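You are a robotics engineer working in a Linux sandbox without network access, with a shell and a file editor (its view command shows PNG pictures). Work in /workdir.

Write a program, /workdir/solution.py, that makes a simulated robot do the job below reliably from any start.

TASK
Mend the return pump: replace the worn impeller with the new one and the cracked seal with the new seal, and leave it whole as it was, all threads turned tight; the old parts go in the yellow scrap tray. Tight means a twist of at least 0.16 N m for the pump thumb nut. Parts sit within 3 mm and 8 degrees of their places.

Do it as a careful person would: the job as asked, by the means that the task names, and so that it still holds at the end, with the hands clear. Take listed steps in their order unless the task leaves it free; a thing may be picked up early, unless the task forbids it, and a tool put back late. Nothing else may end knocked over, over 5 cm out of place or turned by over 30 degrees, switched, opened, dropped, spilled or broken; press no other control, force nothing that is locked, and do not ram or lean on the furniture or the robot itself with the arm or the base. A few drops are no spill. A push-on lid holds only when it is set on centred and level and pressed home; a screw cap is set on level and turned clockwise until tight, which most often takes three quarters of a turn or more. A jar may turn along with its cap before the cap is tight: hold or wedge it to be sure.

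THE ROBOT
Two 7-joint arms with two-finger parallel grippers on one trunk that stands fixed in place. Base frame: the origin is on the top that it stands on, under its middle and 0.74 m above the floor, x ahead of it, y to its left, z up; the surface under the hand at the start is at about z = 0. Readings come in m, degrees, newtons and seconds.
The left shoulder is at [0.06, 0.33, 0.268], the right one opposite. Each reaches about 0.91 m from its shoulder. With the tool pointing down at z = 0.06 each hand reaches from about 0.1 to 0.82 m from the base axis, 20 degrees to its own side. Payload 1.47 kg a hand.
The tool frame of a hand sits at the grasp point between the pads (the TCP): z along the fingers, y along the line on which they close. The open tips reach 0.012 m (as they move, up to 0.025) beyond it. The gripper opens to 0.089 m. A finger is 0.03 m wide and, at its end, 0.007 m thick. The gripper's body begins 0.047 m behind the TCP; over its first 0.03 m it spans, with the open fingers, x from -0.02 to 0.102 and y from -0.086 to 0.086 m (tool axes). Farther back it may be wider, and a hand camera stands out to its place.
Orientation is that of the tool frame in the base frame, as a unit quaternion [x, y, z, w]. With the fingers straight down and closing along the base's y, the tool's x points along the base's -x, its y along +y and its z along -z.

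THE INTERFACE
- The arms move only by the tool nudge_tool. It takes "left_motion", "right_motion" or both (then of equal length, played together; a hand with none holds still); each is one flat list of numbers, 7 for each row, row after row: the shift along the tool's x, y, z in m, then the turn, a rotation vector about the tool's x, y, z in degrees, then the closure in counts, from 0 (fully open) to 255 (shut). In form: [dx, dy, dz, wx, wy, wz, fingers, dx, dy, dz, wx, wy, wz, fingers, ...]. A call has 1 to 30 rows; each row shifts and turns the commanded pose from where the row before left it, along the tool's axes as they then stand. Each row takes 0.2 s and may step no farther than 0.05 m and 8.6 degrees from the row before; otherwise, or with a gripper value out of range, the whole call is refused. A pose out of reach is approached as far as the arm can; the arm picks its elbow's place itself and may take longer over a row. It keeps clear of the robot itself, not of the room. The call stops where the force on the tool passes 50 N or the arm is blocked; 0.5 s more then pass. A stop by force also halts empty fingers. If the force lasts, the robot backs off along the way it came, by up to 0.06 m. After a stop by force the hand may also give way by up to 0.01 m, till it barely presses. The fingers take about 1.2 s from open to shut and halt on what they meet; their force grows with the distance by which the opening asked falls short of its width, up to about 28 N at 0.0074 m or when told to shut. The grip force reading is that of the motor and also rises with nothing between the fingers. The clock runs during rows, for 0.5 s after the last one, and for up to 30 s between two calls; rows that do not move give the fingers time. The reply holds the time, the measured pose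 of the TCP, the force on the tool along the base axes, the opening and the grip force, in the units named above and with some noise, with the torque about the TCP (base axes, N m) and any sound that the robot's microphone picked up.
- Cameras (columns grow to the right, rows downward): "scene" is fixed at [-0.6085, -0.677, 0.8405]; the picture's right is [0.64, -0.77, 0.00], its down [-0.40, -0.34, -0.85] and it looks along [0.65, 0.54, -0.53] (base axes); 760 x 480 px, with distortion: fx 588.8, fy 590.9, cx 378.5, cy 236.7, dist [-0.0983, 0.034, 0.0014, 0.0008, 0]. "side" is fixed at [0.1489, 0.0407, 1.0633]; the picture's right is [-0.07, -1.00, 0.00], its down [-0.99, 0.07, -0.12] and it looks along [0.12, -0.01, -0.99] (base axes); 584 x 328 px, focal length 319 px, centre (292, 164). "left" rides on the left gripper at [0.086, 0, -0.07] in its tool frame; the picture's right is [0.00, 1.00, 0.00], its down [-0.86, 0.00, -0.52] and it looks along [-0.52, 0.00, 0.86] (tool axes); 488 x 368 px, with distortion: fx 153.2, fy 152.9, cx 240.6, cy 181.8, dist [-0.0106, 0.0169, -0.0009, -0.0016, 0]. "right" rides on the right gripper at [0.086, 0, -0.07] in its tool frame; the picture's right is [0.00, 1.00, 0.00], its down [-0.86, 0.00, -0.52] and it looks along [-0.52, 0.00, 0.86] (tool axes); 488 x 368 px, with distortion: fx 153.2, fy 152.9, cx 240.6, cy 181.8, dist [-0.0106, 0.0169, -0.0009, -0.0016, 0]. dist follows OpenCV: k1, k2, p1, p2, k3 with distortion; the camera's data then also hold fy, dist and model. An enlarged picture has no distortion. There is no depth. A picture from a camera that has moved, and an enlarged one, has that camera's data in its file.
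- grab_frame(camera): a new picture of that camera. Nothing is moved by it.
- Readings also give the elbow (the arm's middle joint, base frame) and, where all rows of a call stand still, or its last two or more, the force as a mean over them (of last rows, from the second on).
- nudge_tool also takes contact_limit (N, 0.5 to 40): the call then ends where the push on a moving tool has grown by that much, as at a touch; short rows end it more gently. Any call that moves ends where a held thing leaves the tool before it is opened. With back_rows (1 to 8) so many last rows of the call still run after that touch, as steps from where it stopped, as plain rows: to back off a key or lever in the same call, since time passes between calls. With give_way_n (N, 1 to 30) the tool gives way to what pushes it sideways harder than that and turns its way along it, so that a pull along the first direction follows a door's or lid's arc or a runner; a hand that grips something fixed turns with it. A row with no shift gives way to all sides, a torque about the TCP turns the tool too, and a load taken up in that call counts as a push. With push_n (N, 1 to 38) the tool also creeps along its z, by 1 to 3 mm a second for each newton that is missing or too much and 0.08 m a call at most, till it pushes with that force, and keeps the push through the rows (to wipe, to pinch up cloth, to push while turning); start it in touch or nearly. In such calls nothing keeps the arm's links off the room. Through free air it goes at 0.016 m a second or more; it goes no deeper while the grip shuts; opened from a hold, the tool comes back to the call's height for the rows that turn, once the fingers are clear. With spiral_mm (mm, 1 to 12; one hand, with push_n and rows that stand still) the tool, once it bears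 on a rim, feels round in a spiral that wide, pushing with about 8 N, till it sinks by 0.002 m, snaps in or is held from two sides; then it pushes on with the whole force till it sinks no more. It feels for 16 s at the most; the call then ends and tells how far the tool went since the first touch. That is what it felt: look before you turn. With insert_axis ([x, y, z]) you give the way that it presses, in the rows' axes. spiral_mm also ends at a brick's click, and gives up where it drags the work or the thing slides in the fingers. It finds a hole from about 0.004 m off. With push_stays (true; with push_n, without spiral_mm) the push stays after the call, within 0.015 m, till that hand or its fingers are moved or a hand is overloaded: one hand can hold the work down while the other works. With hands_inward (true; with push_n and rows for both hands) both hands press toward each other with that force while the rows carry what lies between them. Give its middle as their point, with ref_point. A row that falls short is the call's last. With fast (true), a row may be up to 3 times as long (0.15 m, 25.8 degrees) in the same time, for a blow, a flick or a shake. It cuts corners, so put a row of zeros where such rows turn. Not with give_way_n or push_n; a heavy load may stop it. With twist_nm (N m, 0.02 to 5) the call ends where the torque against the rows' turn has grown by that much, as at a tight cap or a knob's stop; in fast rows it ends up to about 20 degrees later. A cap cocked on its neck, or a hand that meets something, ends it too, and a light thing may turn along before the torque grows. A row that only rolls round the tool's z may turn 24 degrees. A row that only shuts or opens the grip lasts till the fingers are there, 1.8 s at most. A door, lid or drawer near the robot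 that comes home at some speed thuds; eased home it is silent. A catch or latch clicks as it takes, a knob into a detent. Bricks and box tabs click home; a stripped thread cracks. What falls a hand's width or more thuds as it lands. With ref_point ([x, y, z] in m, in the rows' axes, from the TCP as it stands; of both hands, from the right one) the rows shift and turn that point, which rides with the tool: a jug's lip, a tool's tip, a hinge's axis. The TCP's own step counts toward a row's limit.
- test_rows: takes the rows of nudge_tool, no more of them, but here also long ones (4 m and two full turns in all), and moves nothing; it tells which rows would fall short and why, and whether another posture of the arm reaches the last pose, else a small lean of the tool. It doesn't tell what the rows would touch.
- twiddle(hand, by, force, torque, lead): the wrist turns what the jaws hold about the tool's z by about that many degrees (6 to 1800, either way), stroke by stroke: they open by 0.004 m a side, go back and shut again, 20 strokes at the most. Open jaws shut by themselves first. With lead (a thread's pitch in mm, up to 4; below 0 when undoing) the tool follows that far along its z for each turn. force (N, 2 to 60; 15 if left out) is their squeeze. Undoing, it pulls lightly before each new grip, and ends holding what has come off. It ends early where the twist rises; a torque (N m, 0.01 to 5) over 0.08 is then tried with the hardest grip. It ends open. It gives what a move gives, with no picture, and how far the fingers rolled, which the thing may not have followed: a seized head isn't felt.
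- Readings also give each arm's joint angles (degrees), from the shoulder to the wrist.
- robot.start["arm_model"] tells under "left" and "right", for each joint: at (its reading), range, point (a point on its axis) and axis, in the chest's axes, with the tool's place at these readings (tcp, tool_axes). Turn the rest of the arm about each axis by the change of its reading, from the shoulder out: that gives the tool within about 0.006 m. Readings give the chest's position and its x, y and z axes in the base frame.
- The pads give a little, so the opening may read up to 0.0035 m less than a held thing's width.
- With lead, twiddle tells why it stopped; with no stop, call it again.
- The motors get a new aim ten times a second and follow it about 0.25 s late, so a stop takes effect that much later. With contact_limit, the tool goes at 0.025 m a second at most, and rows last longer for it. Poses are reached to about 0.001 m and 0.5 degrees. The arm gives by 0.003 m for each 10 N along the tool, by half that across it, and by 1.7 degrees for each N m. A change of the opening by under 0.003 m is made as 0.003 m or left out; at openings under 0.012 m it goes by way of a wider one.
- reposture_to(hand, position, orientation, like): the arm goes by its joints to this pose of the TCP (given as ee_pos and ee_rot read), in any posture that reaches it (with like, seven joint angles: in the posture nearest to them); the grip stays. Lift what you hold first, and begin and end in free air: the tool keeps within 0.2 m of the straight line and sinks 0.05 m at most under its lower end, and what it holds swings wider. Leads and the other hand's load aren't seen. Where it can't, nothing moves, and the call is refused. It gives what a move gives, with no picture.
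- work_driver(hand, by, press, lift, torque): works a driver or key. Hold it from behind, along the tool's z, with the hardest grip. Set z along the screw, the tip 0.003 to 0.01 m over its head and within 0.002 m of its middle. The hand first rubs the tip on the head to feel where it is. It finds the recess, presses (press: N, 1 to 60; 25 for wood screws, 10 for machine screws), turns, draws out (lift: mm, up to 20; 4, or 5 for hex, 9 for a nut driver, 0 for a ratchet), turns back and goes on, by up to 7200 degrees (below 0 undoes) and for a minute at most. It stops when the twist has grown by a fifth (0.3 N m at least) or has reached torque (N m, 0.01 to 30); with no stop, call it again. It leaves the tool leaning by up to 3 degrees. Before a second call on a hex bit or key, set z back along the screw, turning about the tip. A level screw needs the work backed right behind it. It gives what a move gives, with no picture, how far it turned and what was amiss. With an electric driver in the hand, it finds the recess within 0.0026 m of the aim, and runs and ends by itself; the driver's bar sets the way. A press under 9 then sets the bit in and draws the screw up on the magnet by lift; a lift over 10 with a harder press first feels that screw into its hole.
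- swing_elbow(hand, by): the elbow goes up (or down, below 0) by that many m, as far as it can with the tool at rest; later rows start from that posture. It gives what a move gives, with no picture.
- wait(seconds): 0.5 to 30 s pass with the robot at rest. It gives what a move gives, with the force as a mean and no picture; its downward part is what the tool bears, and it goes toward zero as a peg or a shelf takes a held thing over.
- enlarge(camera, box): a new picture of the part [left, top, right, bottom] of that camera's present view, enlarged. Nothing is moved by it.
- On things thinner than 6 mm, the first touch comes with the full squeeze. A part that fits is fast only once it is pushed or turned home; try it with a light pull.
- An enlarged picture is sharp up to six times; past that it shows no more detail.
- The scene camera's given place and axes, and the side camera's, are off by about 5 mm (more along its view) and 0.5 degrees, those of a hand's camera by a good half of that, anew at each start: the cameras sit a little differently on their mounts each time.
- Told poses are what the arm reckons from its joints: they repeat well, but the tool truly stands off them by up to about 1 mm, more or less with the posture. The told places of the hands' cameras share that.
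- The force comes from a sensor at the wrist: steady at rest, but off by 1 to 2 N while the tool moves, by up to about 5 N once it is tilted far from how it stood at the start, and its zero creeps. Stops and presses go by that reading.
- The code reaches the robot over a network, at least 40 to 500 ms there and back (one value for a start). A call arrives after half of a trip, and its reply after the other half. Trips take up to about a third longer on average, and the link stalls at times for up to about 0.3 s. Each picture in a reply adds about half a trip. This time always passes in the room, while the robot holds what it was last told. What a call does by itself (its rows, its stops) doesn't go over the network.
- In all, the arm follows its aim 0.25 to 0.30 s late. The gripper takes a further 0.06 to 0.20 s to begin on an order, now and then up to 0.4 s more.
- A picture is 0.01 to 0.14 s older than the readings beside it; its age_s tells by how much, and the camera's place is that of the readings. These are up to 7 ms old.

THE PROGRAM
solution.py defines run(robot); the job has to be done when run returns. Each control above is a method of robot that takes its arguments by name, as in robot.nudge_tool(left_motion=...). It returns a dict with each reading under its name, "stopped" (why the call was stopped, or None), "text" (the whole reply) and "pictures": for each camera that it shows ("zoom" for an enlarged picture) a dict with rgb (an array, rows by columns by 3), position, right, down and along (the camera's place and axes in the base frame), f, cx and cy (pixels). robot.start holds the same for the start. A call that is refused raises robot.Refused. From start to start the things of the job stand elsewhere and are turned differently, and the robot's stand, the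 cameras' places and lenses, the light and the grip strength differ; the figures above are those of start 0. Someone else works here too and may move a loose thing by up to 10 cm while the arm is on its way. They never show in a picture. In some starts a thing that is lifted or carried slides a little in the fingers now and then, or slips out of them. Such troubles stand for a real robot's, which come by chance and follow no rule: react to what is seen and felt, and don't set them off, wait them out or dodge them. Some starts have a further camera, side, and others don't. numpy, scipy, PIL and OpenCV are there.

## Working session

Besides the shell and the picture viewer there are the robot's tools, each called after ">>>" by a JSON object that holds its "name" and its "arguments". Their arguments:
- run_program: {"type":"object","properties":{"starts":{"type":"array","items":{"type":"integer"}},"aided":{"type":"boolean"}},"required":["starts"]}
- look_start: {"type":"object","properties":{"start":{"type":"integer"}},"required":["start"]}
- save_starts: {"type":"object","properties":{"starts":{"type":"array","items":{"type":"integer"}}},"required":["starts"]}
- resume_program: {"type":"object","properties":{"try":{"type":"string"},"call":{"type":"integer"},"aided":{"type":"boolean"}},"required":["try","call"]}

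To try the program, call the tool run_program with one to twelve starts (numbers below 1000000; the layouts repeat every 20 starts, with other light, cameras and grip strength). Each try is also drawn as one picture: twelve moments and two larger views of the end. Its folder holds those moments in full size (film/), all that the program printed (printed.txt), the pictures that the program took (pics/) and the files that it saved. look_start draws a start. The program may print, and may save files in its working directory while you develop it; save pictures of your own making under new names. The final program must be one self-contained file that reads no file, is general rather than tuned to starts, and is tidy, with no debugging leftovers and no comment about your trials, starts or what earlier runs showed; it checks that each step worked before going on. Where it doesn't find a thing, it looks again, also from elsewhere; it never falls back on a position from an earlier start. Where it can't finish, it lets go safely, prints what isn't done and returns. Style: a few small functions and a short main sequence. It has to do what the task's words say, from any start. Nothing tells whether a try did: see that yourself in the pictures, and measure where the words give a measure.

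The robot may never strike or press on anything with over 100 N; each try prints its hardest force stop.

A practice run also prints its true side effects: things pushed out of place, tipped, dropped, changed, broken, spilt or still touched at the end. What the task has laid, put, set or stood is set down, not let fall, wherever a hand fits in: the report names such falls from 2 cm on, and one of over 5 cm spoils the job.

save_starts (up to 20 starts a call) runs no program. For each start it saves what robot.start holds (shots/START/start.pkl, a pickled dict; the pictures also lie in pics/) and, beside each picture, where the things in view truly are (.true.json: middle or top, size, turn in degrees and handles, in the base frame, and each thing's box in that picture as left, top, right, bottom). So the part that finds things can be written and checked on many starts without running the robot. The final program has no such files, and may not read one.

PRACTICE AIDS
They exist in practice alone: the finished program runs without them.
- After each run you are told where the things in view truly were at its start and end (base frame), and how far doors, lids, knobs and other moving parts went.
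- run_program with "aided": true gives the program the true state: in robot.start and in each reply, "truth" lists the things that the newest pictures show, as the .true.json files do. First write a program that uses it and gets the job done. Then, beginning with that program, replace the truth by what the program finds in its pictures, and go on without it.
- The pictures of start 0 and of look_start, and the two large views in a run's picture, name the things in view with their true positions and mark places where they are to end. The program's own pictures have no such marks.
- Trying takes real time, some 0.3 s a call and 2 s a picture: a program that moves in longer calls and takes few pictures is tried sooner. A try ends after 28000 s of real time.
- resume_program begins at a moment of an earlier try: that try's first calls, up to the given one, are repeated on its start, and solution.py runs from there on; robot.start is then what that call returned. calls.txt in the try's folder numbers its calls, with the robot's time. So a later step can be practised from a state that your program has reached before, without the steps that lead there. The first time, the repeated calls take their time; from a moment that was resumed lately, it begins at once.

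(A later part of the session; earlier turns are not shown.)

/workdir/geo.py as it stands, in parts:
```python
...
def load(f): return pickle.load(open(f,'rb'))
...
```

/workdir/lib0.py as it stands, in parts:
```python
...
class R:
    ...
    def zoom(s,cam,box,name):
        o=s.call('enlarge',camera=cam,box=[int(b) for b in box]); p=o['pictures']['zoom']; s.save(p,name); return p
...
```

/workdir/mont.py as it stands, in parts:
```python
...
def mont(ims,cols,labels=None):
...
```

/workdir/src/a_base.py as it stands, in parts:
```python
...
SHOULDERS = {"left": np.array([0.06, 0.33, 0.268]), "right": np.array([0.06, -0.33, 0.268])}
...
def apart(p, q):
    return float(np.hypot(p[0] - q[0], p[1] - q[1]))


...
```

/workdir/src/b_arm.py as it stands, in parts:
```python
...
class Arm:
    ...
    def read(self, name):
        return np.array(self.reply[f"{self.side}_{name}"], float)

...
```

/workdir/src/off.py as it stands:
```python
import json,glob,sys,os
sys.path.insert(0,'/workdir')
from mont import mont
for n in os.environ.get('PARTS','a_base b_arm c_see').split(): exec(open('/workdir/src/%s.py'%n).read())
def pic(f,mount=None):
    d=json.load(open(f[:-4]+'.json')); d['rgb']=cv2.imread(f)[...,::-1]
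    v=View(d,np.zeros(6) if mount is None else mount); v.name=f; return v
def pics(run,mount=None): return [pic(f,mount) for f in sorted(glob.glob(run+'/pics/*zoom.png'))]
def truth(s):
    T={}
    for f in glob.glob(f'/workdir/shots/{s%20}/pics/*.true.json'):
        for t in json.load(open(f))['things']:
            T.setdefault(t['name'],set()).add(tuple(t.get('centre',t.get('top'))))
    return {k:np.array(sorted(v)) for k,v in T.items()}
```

```bash
cd /workdir; cat src/t_collect.py; cat mont.py; ls runs; cat shots/0/pics/*side*.true.json | python3 -c "
import json,sys
d=json.load(sys.stdin)
for t in d['things']: print({k:v for k,v in t.items() if k!='box'})
"; nproc; free -g
```

```text
class View:
    def __init__(self, pic, mount): self.pic = pic

def run(robot):
    import json, time
    f = open('log.txt', 'w')
    def log(*a): print(*a, file=f, flush=True)
    T = {}
    def upd(o):
        for t in o.get('truth', []):
            T.setdefault(t['name'], {})[tuple(np.round(t.get('centre', t.get('top'))[:2], 2))] = t
    upd(robot.start)
    log('wall', time.time())
    L, R = Arm(robot, 'left'), Arm(robot, 'right')
    def go(a, p, axes, tag):
        s = a.move(p, axes); upd(a.reply)
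        log(tag, a.side, np.round(p, 3), np.round(a.pose()[0] - p, 4), a.read('joint angles').round(), a.read('elbow'), a.reply['clock'], s or '')
    def rest(a):
        p = at(a.shoulder + 0.48 * toward(-25 * np.sign(a.shoulder[1])), 0.85)
        go(a, p, pointing_down(a.yaw_for(p, 0)) @ turn('y', 70), 'rest')
    def shot(a, tag, *k):
        v = a.look(*k); log('pic', tag)
    rest(R)
    go(L, [0.2, -0.12, SURVEY_Z], pointing_down(-10), 'survey'); shot(L, 's')
    rest(L)
    for i, (x, y, yaw) in enumerate([(0.36, 0, -180), (0.42, 0.0, -20), (0.2, 0.12, 10)]):
        go(R, [x, y, SURVEY_Z], pointing_down(yaw), 'survey'); shot(R, 's%d' % i)
    nuts = np.array([t['centre'] for t in T['pump thumb nut'].values()]); c = nuts.mean(0)
    a = R
    if apart(c, R.shoulder) > 0.6:
        rest(R); a = L
    for w, z in ((-110, 0.34), (-37, 0.2), (37, 0.2), (110, 0.2), (-110, 0.17)):
        p = at(c, z); go(a, p, pointing_down(a.yaw_for(p, w)), 'cal'); shot(a, 'cal', at(c, 0.126), 0.07)
    go(a, at(c, 0.2), a.aim[1], 'up')
    for name in ('svc scrap', 'new seal', 'new impeller'):
        if name not in T: continue
        t = list(T[name].values())[0]; q = np.array(t.get('centre', t.get('top')))
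        b = min((a, L, R), key=lambda b: abs(np.clip(apart(q, b.shoulder), 0.25, 0.68) - apart(q, b.shoulder)))
        if b is not a: rest(a); a = b
        p = at(q, 0.2); p = p - toward(a.bearing(p)) * (apart(q, a.shoulder) - np.clip(apart(q, a.shoulder), 0.25, 0.68))
        for w in (-45, 45, 0, 90, -90, 135):
            axes = pointing_down(a.yaw_for(p, w))
            ok = a.can_reach((p, axes)); log('reach', name, w, ok)
            if ok: break
        if ok:
            go(a, p, axes, name); shot(a, name, q, 0.12 if 'scrap' in name else 0.05)
    log('wall', time.time())
    json.dump({k: list(v.values()) for k, v in T.items()}, open('truth.json', 'w'))
import cv2,numpy as np,sys
def mont(ims,cols,labels=None):
    h=max(i.shape[0] for i in ims); w=max(i.shape[1] for i in ims)
    rows=(len(ims)+cols-1)//cols
    out=np.zeros((rows*h,cols*w,3),np.uint8)
    for k,i in enumerate(ims):
        i=i.copy()
        if i.ndim==2: i=cv2.cvtColor(i,cv2.COLOR_GRAY2BGR)
        if labels: cv2.putText(i,str(labels[k]),(4,18),0,0.6,(0,255,255),2)
        out[k//cols*h:k//cols*h+i.shape[0],k%cols*w:k%cols*w+i.shape[1]]=i
    return out
if __name__=='__main__':
    out=sys.argv[1]; cols=int(sys.argv[2]); sc=float(sys.argv[3]); fs=sys.argv[4:]
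    ims=[cv2.resize(cv2.imread(f),None,fx=sc,fy=sc,interpolation=cv2.INTER_AREA if sc<1 else cv2.INTER_CUBIC) for f in fs]
    cv2.imwrite(out,mont(ims,cols,[f.split('/')[-1][:-4] if 'shots' not in f else f.split('/')[1] for f in fs]))
002_start0
003_start0
004_start0
005_start0
006_start0
007_start0
008_start0
009_start0
010_start0
011_start0
012_start0
013_start0
014_start0
015_start0
016_start0
017_start0
018_start0
019_start0
020_start0
020_start13
020_start2
020_start6
021_start3
022_start0
022_start1
022_start13
022_start2
022_start3
022_start33
022_start4
022_start5
022_start6
022_start7
022_start8
022_start9
023_start4
{'name': 'new seal', 'centre': [0.273, -0.354, 0.02], 'size': [0.054, 0.054, 0.005], 'yaw': -78.0, 'tilt': 0, 'foot_top_z': [0.017, 0.022]}
{'name': 'new impeller', 'centre': [0.27, -0.054, 0.026], 'size': [0.038, 0.038, 0.052], 'yaw': -58.0, 'tilt': 0, 'foot_top_z': [0.0, 0.052]}
{'name': 'pump cover', 'centre': [0.197, -0.03, 0.108], 'size': [0.114, 0.084, 0.05], 'yaw': -90.0, 'tilt': 0, 'foot_top_z': [0.083, 0.133]}
{'name': 'pump thumb nut', 'centre': [0.21, 0.018, 0.118], 'size': [0.025, 0.024, 0.017], 'yaw': -90.0, 'tilt': 0, 'foot_top_z': [0.109, 0.126]}
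{'name': 'pump thumb nut', 'centre': [0.21, -0.078, 0.118], 'size': [0.025, 0.024, 0.017], 'yaw': -90.0, 'tilt': 0, 'foot_top_z': [0.109, 0.126]}
{'name': 'svc scrap', 'top': [0.188, 0.192, 0.004], 'size': [0.154, 0.094], 'yaw': -54.0}
{'name': 'pump leaflet', 'centre': [0.561, 0.042, 0.133], 'size': [0.42, 0.193, 0.265], 'yaw': -99.0, 'tilt': 0, 'foot_top_z': [0.0, 0.265]}
{'name': 'spares board', 'centre': [0.264, -0.315, 0.016], 'size': [0.17, 0.09, 0.032], 'yaw': -78.0, 'tilt': 0, 'foot_top_z': [0.0, 0.032]}
2
               total        used        free      shared  buff/cache   available
Mem:               3           0           3           0           0           3
Swap:              0           0           0
```

```bash
cd /workdir; cat > /tmp/m.py <<'E'
exec(open('/workdir/src/off.py').read())
V=pics('/workdir/runs/022_start1')
print(len(V),V[0].rgb.shape,[round(v.f) for v in V])
ims=[cv2.resize(v.rgb[...,::-1].astype(np.uint8),(488,368),interpolation=cv2.INTER_AREA) for v in V]
cv2.imwrite('v/a.png',mont(ims,4))
E
python3 /tmp/m.py
```

```text
12 (372, 488, 3) [158, 158, 158, 158, 747, 439, 439, 436, 370, 415, 945, 933]
```

View /workdir/v/a.png

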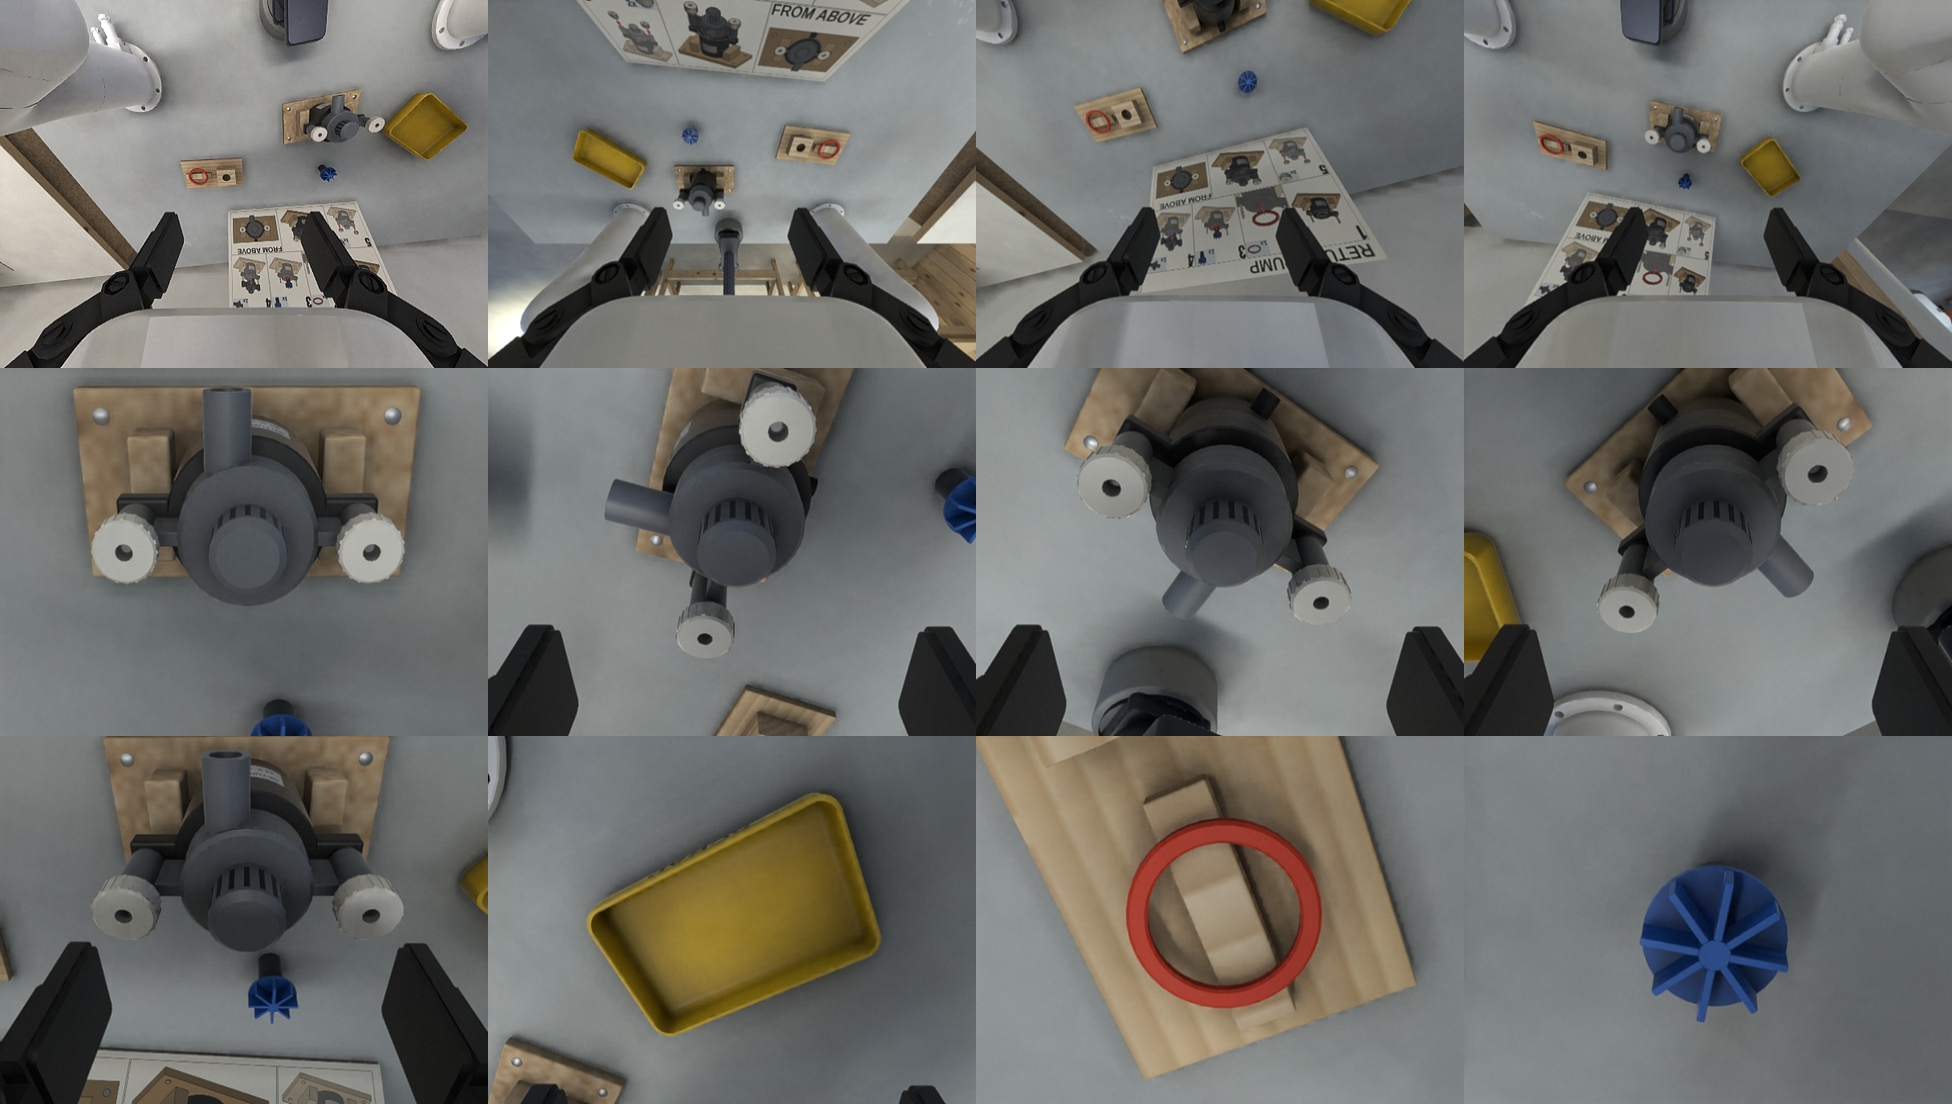

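```bash
ls /workdir/v
```

```text
a.png
b.png
c.png
```

```bash
cd /workdir; for r in 002 006 007 009 011 016 017; do echo $r $(ls runs/${r}_start0/*.png | xargs -n1 basename | tr '\n' ' '); done; cat > /tmp/m.py <<'E'
exec(open('/workdir/src/off.py').read())
fs=[f for r in '007 009 011 016 017'.split() for f in sorted(glob.glob(f'/workdir/runs/{r}_start0/pics/*zoom.png'))]
print(len(fs))
ims=[cv2.resize(cv2.imread(f),(244,184),interpolation=cv2.INTER_AREA) for f in fs]
cv2.imwrite('v/a.png',mont(ims,8,[f.split('/')[3][:3]+'/'+f.split('/')[-1][:3] for f in fs]))
E
python3 /tmp/m.py
```

```text
002 film.png leaf.png leaf1.png leaf2.png leaf3.png leaf4.png obl.png oblimp.png oblz.png sp.png spz.png top.png topimp.png topz.png
006 covgrip.png covtop.png covup.png film.png stud.png
007 covtable.png film.png impgrip.png impup.png inobl.png inobl2.png intop.png intop2.png
009 bareobl.png baretop.png film.png ns1.png ns2.png ns3.png ns4.png sup.png tray.png
011 film.png w0.png w1.png w2.png w3.png w4.png w5.png w6.png w7.png
016 a0.png a1.png a2.png a3.png a4.png a5.png a6.png a7.png a8.png film.png
017 a0.png a1.png a2.png a3.png a4.png film.png
38
```

View /workdir/v/a.png

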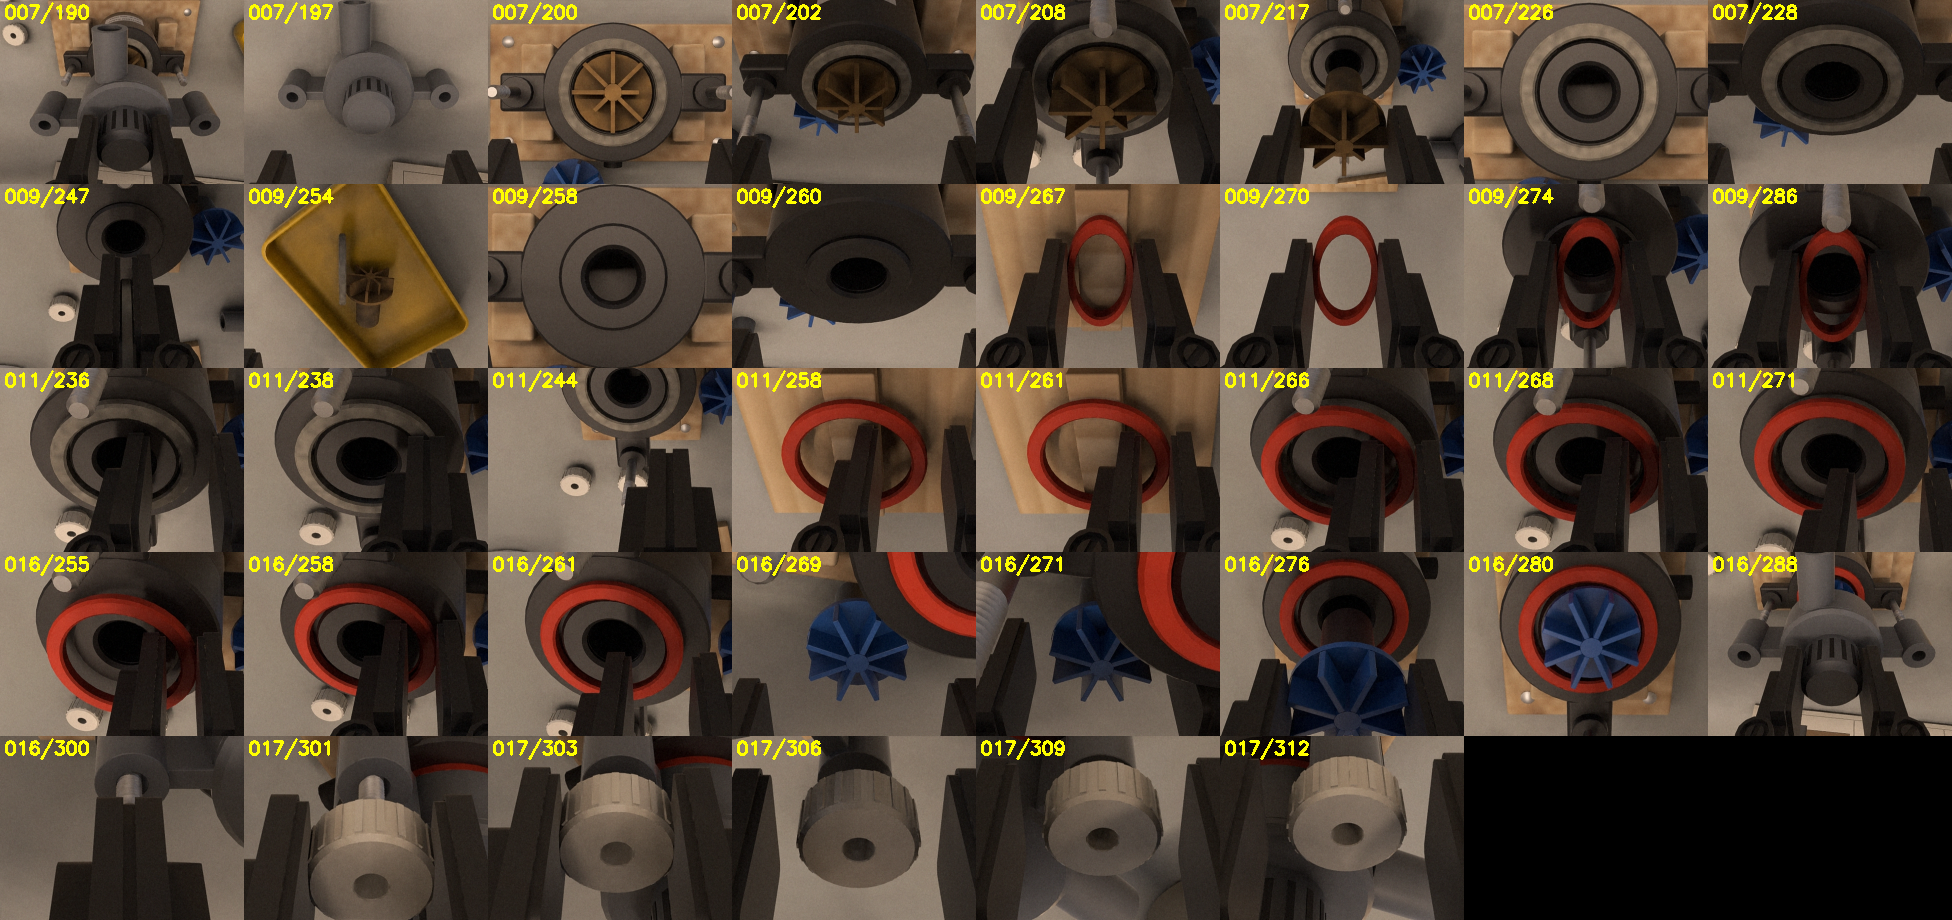

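```bash
cd /workdir; cat > /tmp/m.py <<'E'
exec(open('/workdir/src/off.py').read())
for s in range(20):
    T=truth(s); c=T['pump thumb nut'].mean(0); o='%2d pump(%.2f,%5.2f) '%(s,c[0],c[1])
    rr=lambda p:'L%.2f R%.2f'%(apart(p,SHOULDERS['left']),apart(p,SHOULDERS['right']))
    o+=rr(c)
    for n in ('svc scrap','new seal','new impeller'):
        if n in T: p=T[n][0]; o+=' | %s(%.2f,%5.2f) %s'%(n[4:8],p[0],p[1],rr(p))
        else: o+=' | none'
    p=T['new impeller'][0] if 'new impeller' in T else c
    o+=' dp%.3f db%.3f'%(apart(p,c),apart(p,T['spares board'][0]))
    print(o)
E
python3 /tmp/m.py; cat runs/023_start4/log.txt | tail -16 | cut -c1-120; cat lib0.py | head -70
```

```text
 0 pump(0.21,-0.03) L0.39 R0.34 | scra(0.19, 0.19) L0.19 R0.54 | seal(0.27,-0.35) L0.72 R0.21 | impe(0.27,-0.05) L0.44 R0.35 dp0.065 db0.261
 1 pump(0.21, 0.07) L0.30 R0.43 | scra(0.28, 0.32) L0.22 R0.68 | seal(0.31,-0.26) L0.64 R0.26 | impe(0.35, 0.09) L0.38 R0.51 dp0.141 db0.311
 2 pump(0.11,-0.03) L0.36 R0.30 | scra(0.21, 0.28) L0.16 R0.62 | seal(0.20,-0.36) L0.70 R0.15 | impe(0.12,-0.13) L0.46 R0.21 dp0.100 db0.214
 3 pump(0.21, 0.07) L0.30 R0.43 | scra(0.39, 0.33) L0.33 R0.74 | seal(0.33,-0.18) L0.57 R0.31 | impe(0.20,-0.22) L0.57 R0.17 dp0.293 db0.163
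   [0.11  0.018 0.14 ]    ok      ok      ok      ok      ok      ok      ok      ok      ok  
   [ 0.11  -0.078  0.14 ]    ok      ok      ok      ok      ok      ok      ok      ok      ok  
   [ 0.11 -0.03  0.1 ]    ok      ok      ok      ok      ok      ok      ok      ok      ok  
   [ 0.11 -0.03  0.34]    ok      ok      ok      ok      ok      ok      ok      ok      ok  
   [0.11 0.07 0.14]    ok      ok      ok      ok      ok      ok      ok      ok      ok  
   [ 0.16  -0.128  0.14 ]    ok      ok      ok      ok      ok      ok      ok      ok      ok  
   [ 0.11  -0.128  0.14 ]    ok      ok      ok      ok      ok      ok      ok      ok      ok  
rep right [-0.0003  0.0003  0.0008] [22. -2.  3. 46.  0. 66.  0.] [ 0.0959 -0.313   0.5628] 36.2  []
rep left [-0.0004  0.0004 -0.0003] [ 57.  -9.   6. 124.   1.  66.  -1.] [0.0571 0.324  0.566 ] 38.6  []
   [ 0.204 -0.33   0.04 ]    ok      ok      ok      ok   O0.012     ok   O0.028  O0.014  O0.019 
   [ 0.16  -0.26   0.064] O0.031  O0.034  O0.028  O0.034  O0.037  O0.016  O0.021  O0.013  O0.022 
   [ 0.14 -0.22  0.04]    ok      ok      ok   O0.030  O0.016  O0.007  O0.015  O0.006  O0.014 
   [ 0.082 -0.178  0.064] O0.012  O0.011  O0.026  O0.006  O0.024  O0.008  O0.005  O0.024  O0.034 
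   [ 0.057 -0.09   0.064]    ok      ok      ok      ok      ok      ok      ok      ok   B0.010 
   [ 0.12  -0.129  0.064]    ok      ok      ok      ok      ok      ok      ok      ok      ok  
   [ 0.2   -0.28   0.064]    ok      ok      ok      ok   O0.009     ok   O0.038  O0.022     ok  
import numpy as np, cv2, pickle
from scipy.spatial.transform import Rotation as Rot

_f=open('log.txt','w')
def log(*a): print(*a,file=_f,flush=True)
def down(yaw):
    "tool pointing down; yaw 0: tool x = -base x"
    return Rot.from_euler('z',yaw,degrees=True).as_matrix()@np.diag([-1.,1,-1])
def cnt(gap): return float(np.clip(255*(1-gap/0.0888),0,255))
def extra(o):
    return [l for l in o['text'].split('\n') if not l.startswith(('left_','right_','chest','clock'))]

class R:
    def __init__(s,robot):
        s.r=robot; s.last=robot.start; s.n=0
        s.grip={h:(255 if s.last[h+'_grasp_force']>3 else cnt(s.last[h+'_finger_gap'])) for h in('left','right')}
        s.cmd={h:s.pose(h) for h in('left','right')}
    def call(s,name,**k):
        o=getattr(s.r,name)(**k)
        if 'left_ee_pos' in o: s.last=o
        if name in('twiddle','reposture_to'): s.cmd[k['hand']]=s.pose(k['hand'])
        return o
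    def pose(s,h):
        return np.array(s.last[h+'_ee_pos'],float),Rot.from_quat(s.last[h+'_ee_rot']).as_matrix()
    def yaw(s,h):
        Rm=s.cmd[h][1]; return np.degrees(np.arctan2(-Rm[1,0],-Rm[0,0]))
    def show(s,h,tag=''):
        o=s.last
        log(tag,h[0],o[h+'_ee_pos'],'yaw %.0f'%s.yaw(h),'F',o[h+'_force'],'M',o[h+'_moment'],'gap',o[h+'_finger_gap'],o[h+'_grasp_force'],'q',[round(x) for x in o[h+'_joint angles']],'t',o['clock'],extra(o) if o['stopped'] or len(extra(o))>1 else '')
    def raw(s,h,rows,**k):
        p,Rm=s.cmd[h]
        for i in range(0,len(rows),30):
            o=s.call('nudge_tool',**{h+'_motion':[float(x) for r in rows[i:i+30] for x in r]},**k)
            for r in rows[i:i+30]:
                p=p+Rm@np.array(r[:3]); Rm=Rm@Rot.from_rotvec(r[3:6],degrees=True).as_matrix()
            if o['stopped']: break
        s.grip[h]=rows[-1][6]
        s.cmd[h]=s.pose(h) if o['stopped'] or 'push_n' in k or 'give_way_n' in k else (p,Rm)
        if np.linalg.norm(o[h+'_force'])<1.5:
            e=s.pose(h)[0]-s.cmd[h][0]
            s.cmd[h]=(s.cmd[h][0]+e*(1 if np.linalg.norm(e)>0.001 else 0.4),s.cmd[h][1])
        return o
    def rows(s,h,p,Rm=None,grip=None,step=0.04,ang=8):
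        p0,R0=s.cmd[h]
        if Rm is None: Rm=R0
        if grip is None: grip=s.grip[h]
        rv=Rot.from_matrix(R0.T@Rm).as_rotvec()
        n=int(max(1,np.ceil(np.linalg.norm(p-p0)/step),np.ceil(np.degrees(np.linalg.norm(rv))/ang)))
        out=[];Rc=R0
        for i in range(n):
            d=Rc.T@(np.array(p)-p0)/n
            out.append([*d,*np.degrees(rv/n),grip]); Rc=Rc@Rot.from_rotvec(rv/n).as_matrix()
        return out
    def move(s,h,p,Rm=None,grip=None,step=0.04,ang=8,**k):
        o=s.raw(h,s.rows(h,np.array(p,float),Rm,grip,step,ang),**k)
        s.show(h,'move %s'%np.round(p,4))
        return o
    def by(s,h,d,**k): return s.move(h,s.cmd[h][0]+d,**k)
    def roll(s,h,deg,dz=0,step=23,**k):
        n=int(np.ceil(abs(deg)/step))
        o=s.raw(h,[[0,0,dz/n,0,0,deg/n,s.grip[h]]]*n,**k); s.show(h,'roll %.0f'%deg); return o
    def fingers(s,h,gap):
        o=s.raw(h,[[0,0,0,0,0,0,cnt(gap)]]); s.show(h,'fingers %.4f'%gap); return o
    def save(s,pic,name):
        cv2.imwrite(name+'.png',pic['rgb'][...,::-1])
        pickle.dump({k:v for k,v in pic.items()},open(name+'.pkl','wb'))
    def zoom(s,cam,box,name):
        o=s.call('enlarge',camera=cam,box=[int(b) for b in box]); p=o['pictures']['zoom']; s.save(p,name); return p
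    def grab(s,cam,name=None):
        o=s.call('grab_frame',camera=cam); p=o['pictures'][cam]Traceback (most recent call last):
  File "/tmp/m.py", line 10, in <module>
    o+=' dp%.3f db%.3f'%(apart(p,c),apart(p,T['spares board'][0]))
                                            ~^^^^^^^^^^^^^^^^
KeyError: 'spares board'
```

```bash
cd /workdir; sed -i "s/o+=' dp%.3f db%.3f'%(apart(p,c),apart(p,T\['spares board'\]\[0\]))/o+=' dp%.3f'%(apart(p,c))/" /tmp/m.py; python3 /tmp/m.py; for r in 016 017 018; do echo == $r; cut -c1-200 runs/${r}_start0/log.txt | head -60; done | cut -c1-170 | head -100
```

```text
 0 pump(0.21,-0.03) L0.39 R0.34 | scra(0.19, 0.19) L0.19 R0.54 | seal(0.27,-0.35) L0.72 R0.21 | impe(0.27,-0.05) L0.44 R0.35 dp0.065
 1 pump(0.21, 0.07) L0.30 R0.43 | scra(0.28, 0.32) L0.22 R0.68 | seal(0.31,-0.26) L0.64 R0.26 | impe(0.35, 0.09) L0.38 R0.51 dp0.141
 2 pump(0.11,-0.03) L0.36 R0.30 | scra(0.21, 0.28) L0.16 R0.62 | seal(0.20,-0.36) L0.70 R0.15 | impe(0.12,-0.13) L0.46 R0.21 dp0.100
 3 pump(0.21, 0.07) L0.30 R0.43 | scra(0.39, 0.33) L0.33 R0.74 | seal(0.33,-0.18) L0.57 R0.31 | impe(0.20,-0.22) L0.57 R0.17 dp0.293
 4 pump(0.16, 0.07) L0.28 R0.41 | scra(0.22, 0.32) L0.16 R0.67 | seal(0.19,-0.27) L0.61 R0.14 | impe(0.24, 0.05) L0.33 R0.42 dp0.079
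 5 pump(0.16, 0.12) L0.23 R0.46 | scra(0.28, 0.33) L0.22 R0.69 | seal(0.21,-0.13) L0.49 R0.25 | impe(0.20,-0.28) L0.62 R0.15 dp0.400
 6 pump(0.21,-0.08) L0.44 R0.29 | scra(0.28, 0.20) L0.26 R0.57 | seal(0.22,-0.41) L0.76 R0.18 | impe(0.36,-0.21) L0.62 R0.32 dp0.204
 7 pump(0.21, 0.07) L0.30 R0.43 | scra(0.38, 0.24) L0.33 R0.65 | seal(0.28,-0.28) L0.65 R0.23 | impe(0.32, 0.05) L0.38 R0.46 dp0.110
 8 pump(0.16,-0.08) L0.42 R0.27 | scra(0.22, 0.10) L0.28 R0.45 | seal(0.27,-0.30) L0.66 R0.21 | impe(0.28,-0.44) L0.80 R0.24 dp0.378
 9 pump(0.16, 0.07) L0.28 R0.41 | scra(0.26, 0.34) L0.20 R0.70 | seal(0.27,-0.22) L0.59 R0.24 | impe(0.16,-0.14) L0.48 R0.22 dp0.208
10 pump(0.21,-0.03) L0.39 R0.34 | scra(0.23, 0.28) L0.18 R0.63 | seal(0.34,-0.32) L0.71 R0.28 | impe(0.08,-0.18) L0.51 R0.15 dp0.196
11 pump(0.16, 0.02) L0.33 R0.36 | scra(0.20, 0.25) L0.17 R0.60 | seal(0.22,-0.23) L0.58 R0.19 | impe(0.22,-0.03) L0.39 R0.34 dp0.077
12 pump(0.21,-0.08) L0.44 R0.29 | scra(0.20, 0.20) L0.19 R0.55 | seal(0.34,-0.27) L0.66 R0.29 | impe(0.16,-0.26) L0.59 R0.12 dp0.183
13 pump(0.57, 0.09) L0.56 R0.66 | scra(0.81, 0.07) L0.79 R0.85 | seal(0.36,-0.09) L0.51 R0.38 | impe(0.46,-0.12) L0.60 R0.45 dp0.239
14 pump(0.16, 0.07) L0.28 R0.41 | scra(0.19, 0.31) L0.13 R0.65 | seal(0.24,-0.27) L0.62 R0.19 | impe(0.13,-0.09) L0.43 R0.25 dp0.167
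15 pump(0.21, 0.17) L0.22 R0.52 | scra(0.34, 0.38) L0.29 R0.76 | seal(0.33,-0.08) L0.49 R0.37 | impe(0.12,-0.19) L0.53 R0.15 dp0.376
16 pump(0.21, 0.07) L0.30 R0.43 | scra(0.28, 0.26) L0.23 R0.63 | seal(0.31,-0.15) L0.55 R0.31 | impe(0.38,-0.25) L0.66 R0.32 dp0.362
17 pump(0.16, 0.07) L0.28 R0.41 | scra(0.22, 0.33) L0.16 R0.67 | seal(0.14,-0.22) L0.56 R0.14 | impe(0.35,-0.24) L0.64 R0.30 dp0.359
18 pump(0.16, 0.07) L0.28 R0.41 | scra(0.21, 0.32) L0.16 R0.66 | seal(0.26,-0.22) L0.59 R0.23 | impe(0.06,-0.09) L0.42 R0.24 dp0.190
19 pump(0.21,-0.03) L0.39 R0.34 | scra(0.26, 0.27) L0.21 R0.63 | seal(0.39,-0.31) L0.72 R0.33 | impe(0.09,-0.17) L0.50 R0.17 dp0.178
== 016
fingers 0.0180 r [0.2089, -0.0295, 0.2007] yaw 0 F [0.2, -0.4, -0.7] M [0.07, 0.01, 0.0] gap 0.0177 0.0 q [115, -36, -46, 144, -28, 65, -93] t 304.0 
move [ 0.2341 -0.03    0.1551] r [0.2345, -0.0304, 0.1539] yaw -90 F [0.2, -0.7, -0.5] M [0.1, 0.04, -0.02] gap 0.0177 0.0 q [101, -21, -43, 145, -10, 55, -24] t 307.0 
move [ 0.2341 -0.03    0.1111] r [0.234, -0.0308, 0.1114] yaw -90 F [0.0, -0.5, -0.4] M [0.06, 0.0, -0.01] gap 0.0177 0.0 q [103, -14, -46, 148, -6, 46, -28] t 308.0 
move [ 0.2341 -0.03    0.0991] r [0.2341, -0.0307, 0.1048] yaw -90 F [0.3, -0.7, 0.2] M [0.08, 0.04, -0.02] gap 0.0177 0.0 q [103, -13, -46, 149, -5, 44, -28] t 309.8 ["r
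move [ 0.2341 -0.0307  0.1038] r [0.2342, -0.0307, 0.1048] yaw -90 F [-0.2, -1.5, 2.7] M [0.02, 0.02, -0.02] gap 0.0177 0.1 q [103, -13, -46, 149, -5, 44, -28] t 310.6 
fingers 0.0000 r [0.2334, -0.0303, 0.105] yaw -90 F [-2.4, -1.5, 3.6] M [0.11, 0.13, 0.01] gap 0.0117 27.7 q [103, -13, -47, 149, -5, 44, -29] t 312.0 
move [ 0.2341 -0.0307  0.1118] r [0.2339, -0.0302, 0.1116] yaw -90 F [0.6, -0.3, -0.3] M [0.04, 0.09, -0.01] gap 0.0117 27.7 q [102, -14, -46, 148, -6, 46, -28] t 313.2 
move [ 0.234  -0.0305  0.1917] r [0.2343, -0.0301, 0.192] yaw -90 F [0.4, -0.6, -0.3] M [0.11, 0.04, -0.02] gap 0.0117 27.5 q [98, -24, -39, 141, -10, 62, -23] t 314.2 
move [0.1891 0.22   0.19  ] r [0.1895, 0.2212, 0.1881] yaw -90 F [0.5, -0.7, -0.9] M [0.1, 0.08, -0.02] gap 0.0117 28.2 q [104, 26, -36, 94, 23, 69, -29] t 316.3 
move [0.1891 0.22   0.0611] r [0.1888, 0.2192, 0.0619] yaw -90 F [0.4, -0.5, -0.5] M [0.07, 0.05, -0.01] gap 0.0 22.6 q [101, 35, -31, 102, 31, 53, -35] t 317.9 ["right j
move [0.1891 0.22   0.0261] r [0.1897, 0.2195, 0.0286] yaw -90 F [0.1, -0.3, 0.0] M [0.08, 0.0, 0.0] gap 0.0 23.0 q [100, 39, -29, 102, 32, 50, -36] t 322.2 ["right joint
fingers 0.0180 r [0.1899, 0.2202, 0.0309] yaw -90 F [-0.3, -0.9, 3.0] M [0.05, -0.03, -0.04] gap 0.0177 0.1 q [100, 39, -29, 102, 32, 50, -36] t 323.4 
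move [0.1897 0.2195 0.1786] r [0.1893, 0.219, 0.1781] yaw -90 F [0.2, -1.3, -0.4] M [0.18, 0.03, -0.02] gap 0.018 0.1 q [103, 26, -34, 96, 23, 67, -29] t 324.8 
   T cracked seal [0.22, 0.163, 0.027] [0.054, 0.054, 0.005] -59.0 54 [-0.005, 0.058]
move [ 0.21 -0.03  0.2 ] r [0.2104, -0.0308, 0.2007] yaw 0 F [0.8, -0.7, -0.8] M [0.08, 0.07, 0.0] gap 0.018 0.1 q [102, -30, -35, 145, -19, 62, -100] t 327.8 
move [ 0.2966 -0.349   0.2   ] r [0.2961, -0.3487, 0.2002] yaw 0 F [0.1, -0.5, -0.4] M [0.07, 0.0, -0.01] gap 0.018 0.1 q [61, -79, -47, 156, -46, 95, -136] t 330.2 
move [ 0.2966 -0.349   0.0731] r [0.2969, -0.3489, 0.0737] yaw -78 F [-0.4, -0.4, -0.6] M [0.06, -0.05, -0.01] gap 0.018 0.0 q [56, -50, -66, 164, -53, 64, -65] t 332.8 
move [ 0.2966 -0.349   0.0431] r [0.2968, -0.3498, 0.0437] yaw -78 F [0.2, -0.8, -0.2] M [0.11, 0.03, -0.01] gap 0.018 0.1 q [59, -45, -74, 165, -57, 57, -64] t 333.6 
fingers 0.0000 r [0.2968, -0.3496, 0.044] yaw -78 F [0.1, -0.4, 0.6] M [0.12, 0.02, -0.01] gap 0.0111 28.0 q [59, -45, -74, 165, -57, 57, -64] t 334.8 
move [ 0.2968 -0.3497  0.1838] r [0.2958, -0.3489, 0.1842] yaw -78 F [0.3, -0.5, -0.4] M [0.08, 0.04, -0.02] gap 0.0111 27.8 q [53, -60, -46, 155, -37, 85, -68] t 336.2 
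   T new seal [0.272, -0.354, 0.16] [0.054, 0.054, 0.005] -77.0 0 [0.157, 0.162]
move [ 0.2341 -0.03    0.1651] r [0.2345, -0.0299, 0.1634] yaw -90 F [0.4, -0.5, -0.2] M [0.07, 0.03, -0.02] gap 0.0111 28.1 q [88, -18, -31, 144, -4, 56, -28] t 338.8 
move [ 0.2341 -0.03    0.1121] r [0.2352, -0.0304, 0.1124] yaw -90 F [0.3, -1.1, 0.3] M [0.16, 0.02, -0.02] gap 0.0111 28.5 q [89, -12, -32, 148, -1, 46, -32] t 339.8 
   T new seal [0.211, -0.03, 0.088] [0.054, 0.054, 0.005] -89.0 0 [0.085, 0.091]
move [ 0.2342 -0.0304  0.1124] r [0.2332, -0.0305, 0.1122] yaw -90 F [0.3, -0.4, -0.2] M [0.06, 0.03, 0.0] gap 0.0111 28.1 q [89, -12, -32, 148, -1, 46, -32] t 340.7 
move [ 0.2332 -0.0305  0.1002] r [0.2334, -0.0304, 0.1051] yaw -90 F [-0.1, -0.9, 0.4] M [0.08, 0.02, 0.0] gap 0.0111 28.0 q [89, -11, -32, 148, 0, 45, -33] t 342.4 ["rig
   T new seal [0.209, -0.031, 0.081] [0.054, 0.054, 0.005] -89.0 0 [0.078, 0.084]
fingers 0.0180 r [0.2334, -0.0304, 0.105] yaw -90 F [0.1, -0.6, -0.3] M [0.09, 0.01, -0.01] gap 0.0183 0.0 q [89, -11, -32, 148, 0, 45, -33] t 344.1 
move [ 0.2334 -0.0304  0.1251] r [0.2337, -0.0299, 0.1261] yaw -90 F [0.2, -0.8, -0.3] M [0.12, 0.03, -0.01] gap 0.0183 0.0 q [88, -14, -31, 147, -2, 49, -31] t 344.9 
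   T new seal [0.209, -0.031, 0.081] [0.054, 0.054, 0.005] -89.0 0 [0.078, 0.083]
move [ 0.21  -0.03   0.125] r [0.2099, -0.0301, 0.1238] yaw -90 F [0.3, -0.7, -0.5] M [0.11, 0.03, 0.0] gap 0.0411 0.1 q [87, -18, -24, 153, -10, 44, -19] t 346.3 
move [ 0.21 -0.03  0.1 ] r [0.21, -0.03, 0.1072] yaw -90 F [-0.4, -0.9, 1.3] M [0.05, 0.03, 0.01] gap 0.0417 0.2 q [87, -16, -24, 154, -9, 41, -19] t 349.3 ["right joints
   T new seal [0.209, -0.031, 0.081] [0.054, 0.054, 0.005] -89.0 0 [0.078, 0.083]
move [ 0.21 -0.03  0.2 ] r [0.2096, -0.0306, 0.1992] yaw -90 F [0.1, -0.9, -0.2] M [0.12, 0.01, -0.01] gap 0.0411 0.0 q [84, -27, -20, 146, -10, 59, -18] t 350.5 
fingers 0.0500 r [0.2098, -0.0302, 0.1995] yaw -90 F [0.3, -0.6, -0.3] M [0.08, 0.03, -0.01] gap 0.0504 0.0 q [84, -26, -20, 146, -10, 60, -18] t 351.5 
move [ 0.27  -0.054  0.2  ] r [0.2699, -0.0542, 0.2008] yaw 10 F [0.1, -0.8, -0.7] M [0.1, 0.01, 0.0] gap 0.0504 0.0 q [102, -32, -44, 142, -24, 64, -116] t 354.7 
move [ 0.27  -0.054  0.1  ] r [0.2704, -0.0539, 0.101] yaw 10 F [0.3, -0.6, -0.6] M [0.07, 0.03, 0.0] gap 0.0504 0.2 q [107, -18, -56, 151, -23, 42, -119] t 355.9 
move [ 0.27  -0.054  0.065] r [0.2703, -0.0539, 0.0641] yaw 10 F [0.1, -0.6, -0.4] M [0.09, 0.0, 0.0] gap 0.0504 0.0 q [112, -9, -62, 153, -16, 32, -125] t 358.6 
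fingers 0.0000 r [0.2702, -0.0539, 0.0642] yaw 10 F [0.1, -1.0, 0.0] M [0.09, 0.0, 0.0] gap 0.0381 28.1 q [112, -10, -62, 153, -16, 32, -125] t 360.1 
   T new impeller [0.27, -0.054, 0.026] [0.038, 0.038, 0.052] -58.0 0 [0.0, 0.052]
move [ 0.2702 -0.0539  0.2045] r [0.2695, -0.0539, 0.2048] yaw 10 F [0.2, -0.3, -0.8] M [0.05, 0.02, -0.01] gap 0.0381 27.6 q [102, -32, -44, 142, -24, 64, -116] t 361.5 
   T new impeller [0.269, -0.054, 0.166] [0.038, 0.038, 0.052] -58.0 0 [0.14, 0.192]
move [ 0.21 -0.03  0.2 ] r [0.2095, -0.0297, 0.199] yaw -90 F [0.3, -0.7, -1.3] M [0.1, 0.04, 0.0] gap 0.0381 27.7 q [85, -26, -20, 145, -10, 60, -18] t 364.7 
move [ 0.21  -0.03   0.152] r [0.2105, -0.03, 0.1514] yaw -90 F [-0.2, -0.4, -1.2] M [0.06, -0.04, 0.0] gap 0.0381 27.8 q [84, -21, -21, 150, -10, 50, -19] t 365.7 
   T new impeller [0.21, -0.03, 0.113] [0.038, 0.038, 0.052] -157.0 0 [0.087, 0.139]
move [ 0.21 -0.03  0.1 ] r [0.2104, -0.0294, 0.1085] yaw -90 F [0.3, -0.6, -0.3] M [0.04, 0.05, 0.0] gap 0.0381 28.2 q [84, -15, -22, 153, -8, 41, -20] t 369.8 ["right jo
   T new impeller [0.21, -0.03, 0.07] [0.038, 0.038, 0.052] -157.0 0 [0.044, 0.096]
fingers 0.0500 r [0.2104, -0.0293, 0.1085] yaw -90 F [0.2, -0.5, -0.7] M [0.07, 0.02, 0.0] gap 0.0495 0.1 q [84, -15, -22, 153, -8, 41, -20] t 371.0 
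move [ 0.21 -0.03  0.2 ] r [0.2089, -0.0314, 0.1993] yaw -90 F [0.2, -0.6, -0.6] M [0.09, 0.03, -0.01] gap 0.0495 0.1 q [82, -26, -18, 146, -9, 60, -19] t 372.2 
   T new impeller [0.21, -0.03, 0.07] [0.038, 0.038, 0.052] -157.0 0 [0.044, 0.096]
move [ 0.3607 -0.1698  0.2   ] r [0.3614, -0.1696, 0.2009] yaw -0 F [-0.1, -0.5, -0.5] M [0.07, -0.03, -0.01] gap 0.0495 0.0 q [89, -41, -53, 142, -34, 69, -123] t 375.3 
move [ 0.3607 -0.1698  0.0591] r [0.3613, -0.17, 0.0596] yaw -0 F [-0.1, -0.4, -0.2] M [0.05, -0.03, 0.0] gap 0.0495 0.0 q [105, -23, -82, 153, -40, 38, -123] t 376.7 
fingers 0.0000 r [0.361, -0.1696, 0.0594] yaw -0 F [0.3, -0.5, -0.3] M [0.06, 0.02, -0.01] gap 0.03 28.2 q [105, -23, -82, 153, -40, 38, -123] t 378.1 
move [ 0.361  -0.1698  0.1993] r [0.36, -0.1701, 0.1999] yaw -0 F [0.5, -0.3, -1.4] M [0.06, 0.07, -0.01] gap 0.03 28.2 q [88, -41, -53, 143, -34, 69, -123] t 379.5 
move [ 0.21 -0.03  0.2 ] r [0.2092, -0.0299, 0.2] yaw -0 F [0.5, -0.2, -1.2] M [0.03, 0.06, 0.0] gap 0.03 28.0 q [102, -30, -35, 145, -20, 62, -99] t 381.3 
move [ 0.21  -0.03   0.185] r [0.2098, -0.0301, 0.1849] yaw -0 F [0.5, -0.5, -1.3] M [0.07, 0.07, -0.01] gap 0.03 27.6 q [102, -29, -36, 147, -20, 59, -100] t 382.1 
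   T pump cover [0.196, -0.03, 0.15] [0.114, 0.084, 0.05] -90.0 0 [0.125, 0.176]
move [ 0.21 -0.03  0.13] r [0.2099, -0.0292, 0.1427] yaw -0 F [0.2, -0.4, -0.4] M [0.13, 0.05, 0.01] gap 0.03 27.8 q [104, -25, -40, 151, -21, 50, -100] t 386.1 ["right j
   T pump cover [0.197, -0.029, 0.108] [0.114, 0.084, 0.05] -90.0 0 [0.083, 0.133]
fingers 0.0400 r [0.2098, -0.0292, 0.1426] yaw -0 F [0.2, -0.5, -0.3] M [0.08, 0.02, 0.0] gap 0.0399 0.0 q [104, -25, -40, 151, -21, 50, -100] t 387.1 
== 017
move [ 0.201 -0.16   0.2  ] r [0.2008, -0.1593, 0.1996] yaw -0 F [0.4, -0.1, -0.9] M [0.02, 0.05, -0.01] gap 0.0399 0.1 q [87, -62, -30, 161, -27, 78, -102] t 389.5 
move [ 0.201 -0.16   0.05 ] r [0.2002, -0.16, 0.049] yaw -0 F [0.9, -0.8, -0.7] M [0.1, 0.13, 0.0] gap 0.0399 0.0 q [85, -38, -50, 176, -46, 41, -100] t 391.0 
move [ 0.201  -0.16    0.0305] r [0.2017, -0.1598, 0.0314] yaw -0 F [0.4, -0.1, -0.6] M [0.02, 0.04, -0.01] gap 0.0399 0.0 q [87, -30, -53, 176, -48, 33, -99] t 391.8 
fingers 0.0000 r [0.2012, -0.1605, 0.031] yaw -0 F [0.1, -0.3, -0.5] M [0.06, 0.01, -0.01] gap 0.0243 27.3 q [86, -30, -53, 176, -48, 33, -99] t 393.2 
move [ 0.2015 -0.1601  0.1812] r [0.2011, -0.1601, 0.1811] yaw -0 F [0.7, -0.5, -0.6] M [0.08, 0.1, 0.0] gap 0.0243 28.2 q [87, -62, -32, 164, -29, 76, -102] t 394.6 
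move [ 0.21  -0.078  0.18 ] r [0.21, -0.0771, 0.1793] yaw 60 F [0.5, -0.6, -0.6] M [0.1, 0.05, -0.01] gap 0.0243 27.9 q [113, -49, -48, 152, -37, 70, -149] t 396.8 
move [ 0.21  -0.078  0.156] r [0.21, -0.0788, 0.1572] yaw 60 F [0.4, -0.4, -0.6] M [0.06, 0.04, 0.0] gap 0.0243 28.2 q [113, -48, -51, 155, -39, 66, -148] t 397.6 
   T pump thumb nut [0.15, -0.161, 0.009] [0.025, 0.024, 0.017] 0.0 0 [0.0, 0.017]
   T pump thumb nut [0.21, -0.079, 0.135] [0.025, 0.024, 0.017] 52.0 0 [0.126, 0.143]
move [ 0.21  -0.078  0.135] r [0.21, -0.0782, 0.1467] yaw 60 F [0.3, -0.3, 0.1] M [0.05, 0.02, 0.0] gap 0.024 27.6 q [113, -46, -53, 156, -40, 64, -148] t 399.7 ["right j
   T pump thumb nut [0.15, -0.161, 0.009] [0.025, 0.024, 0.017] 0.0 0 [0.0, 0.017]
   T pump thumb nut [0.21, -0.078, 0.124] [0.025, 0.024, 0.017] 61.0 0 [0.115, 0.132]
tw r [0.21, -0.0782, 0.1457] yaw -120 F [0.1, -0.5, -0.5] M [0.07, 0.0, -0.01] gap 0.036 0.1 q [62, -29, -3, 158, -2, 51, 0] t 419.3 ['fingers rolled: 360.0', 'strokes: 3
clock: 419.3
left_ee_pos: [0.3501, 0.3496, 0.3512]
left_ee_rot: [-0.001, 1.0, -0.001, -0.001]
left_force: [0.1, 0.0, 0.3]
left_mean force: [0.18, -0.03, 0.3]
left_moment: [-0.01, 0.02, 0.02]
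left_finger_gap: 0.0888
left_grasp_force: 0.0
left_joint angles: [24.5, -38.9, -18.8, 128.2, -11.6, 89.3, -170.1]
left_elbow: [-0.065, 0.4059, 0.5269]
right_ee_pos: [0.21, -0.0782, 0.1457]
right_ee_rot: [0.866, 0.501, -0.002, -0.001]
right_force: [0.1, -0.5, -0.5]
right_mean force: [0.15, -0.39, -0.4]
right_moment: [0.07, 0.0, -0.01]
right_finger_gap: 0.036
right_grasp_force: 0.1
right_joint angles: [62.3, -29.2, -3.3, 158.4, -1.8, 50.8, 0.5]
right_elbow: [0.018, -0.4169, 0.5492]
chest position: [-0.0002, -0.0001, 0.2678]
chest axes: [[1.0, 0.0, 0.0], [0.0, 1.0, 0.0], [0.0, 0.0, 1.0]]
fingers rolled: 360.0
strokes: 3
   T pump thumb nut [0.15, -0.161, 0.009] [0.025, 0.024, 0.017] 0.0 0 [0.0, 0.017]
   T pump thumb nut [0.21, -0.078, 0.123] [0.025, 0.024, 0.017] 61.0 0 [0.114, 0.131]
```

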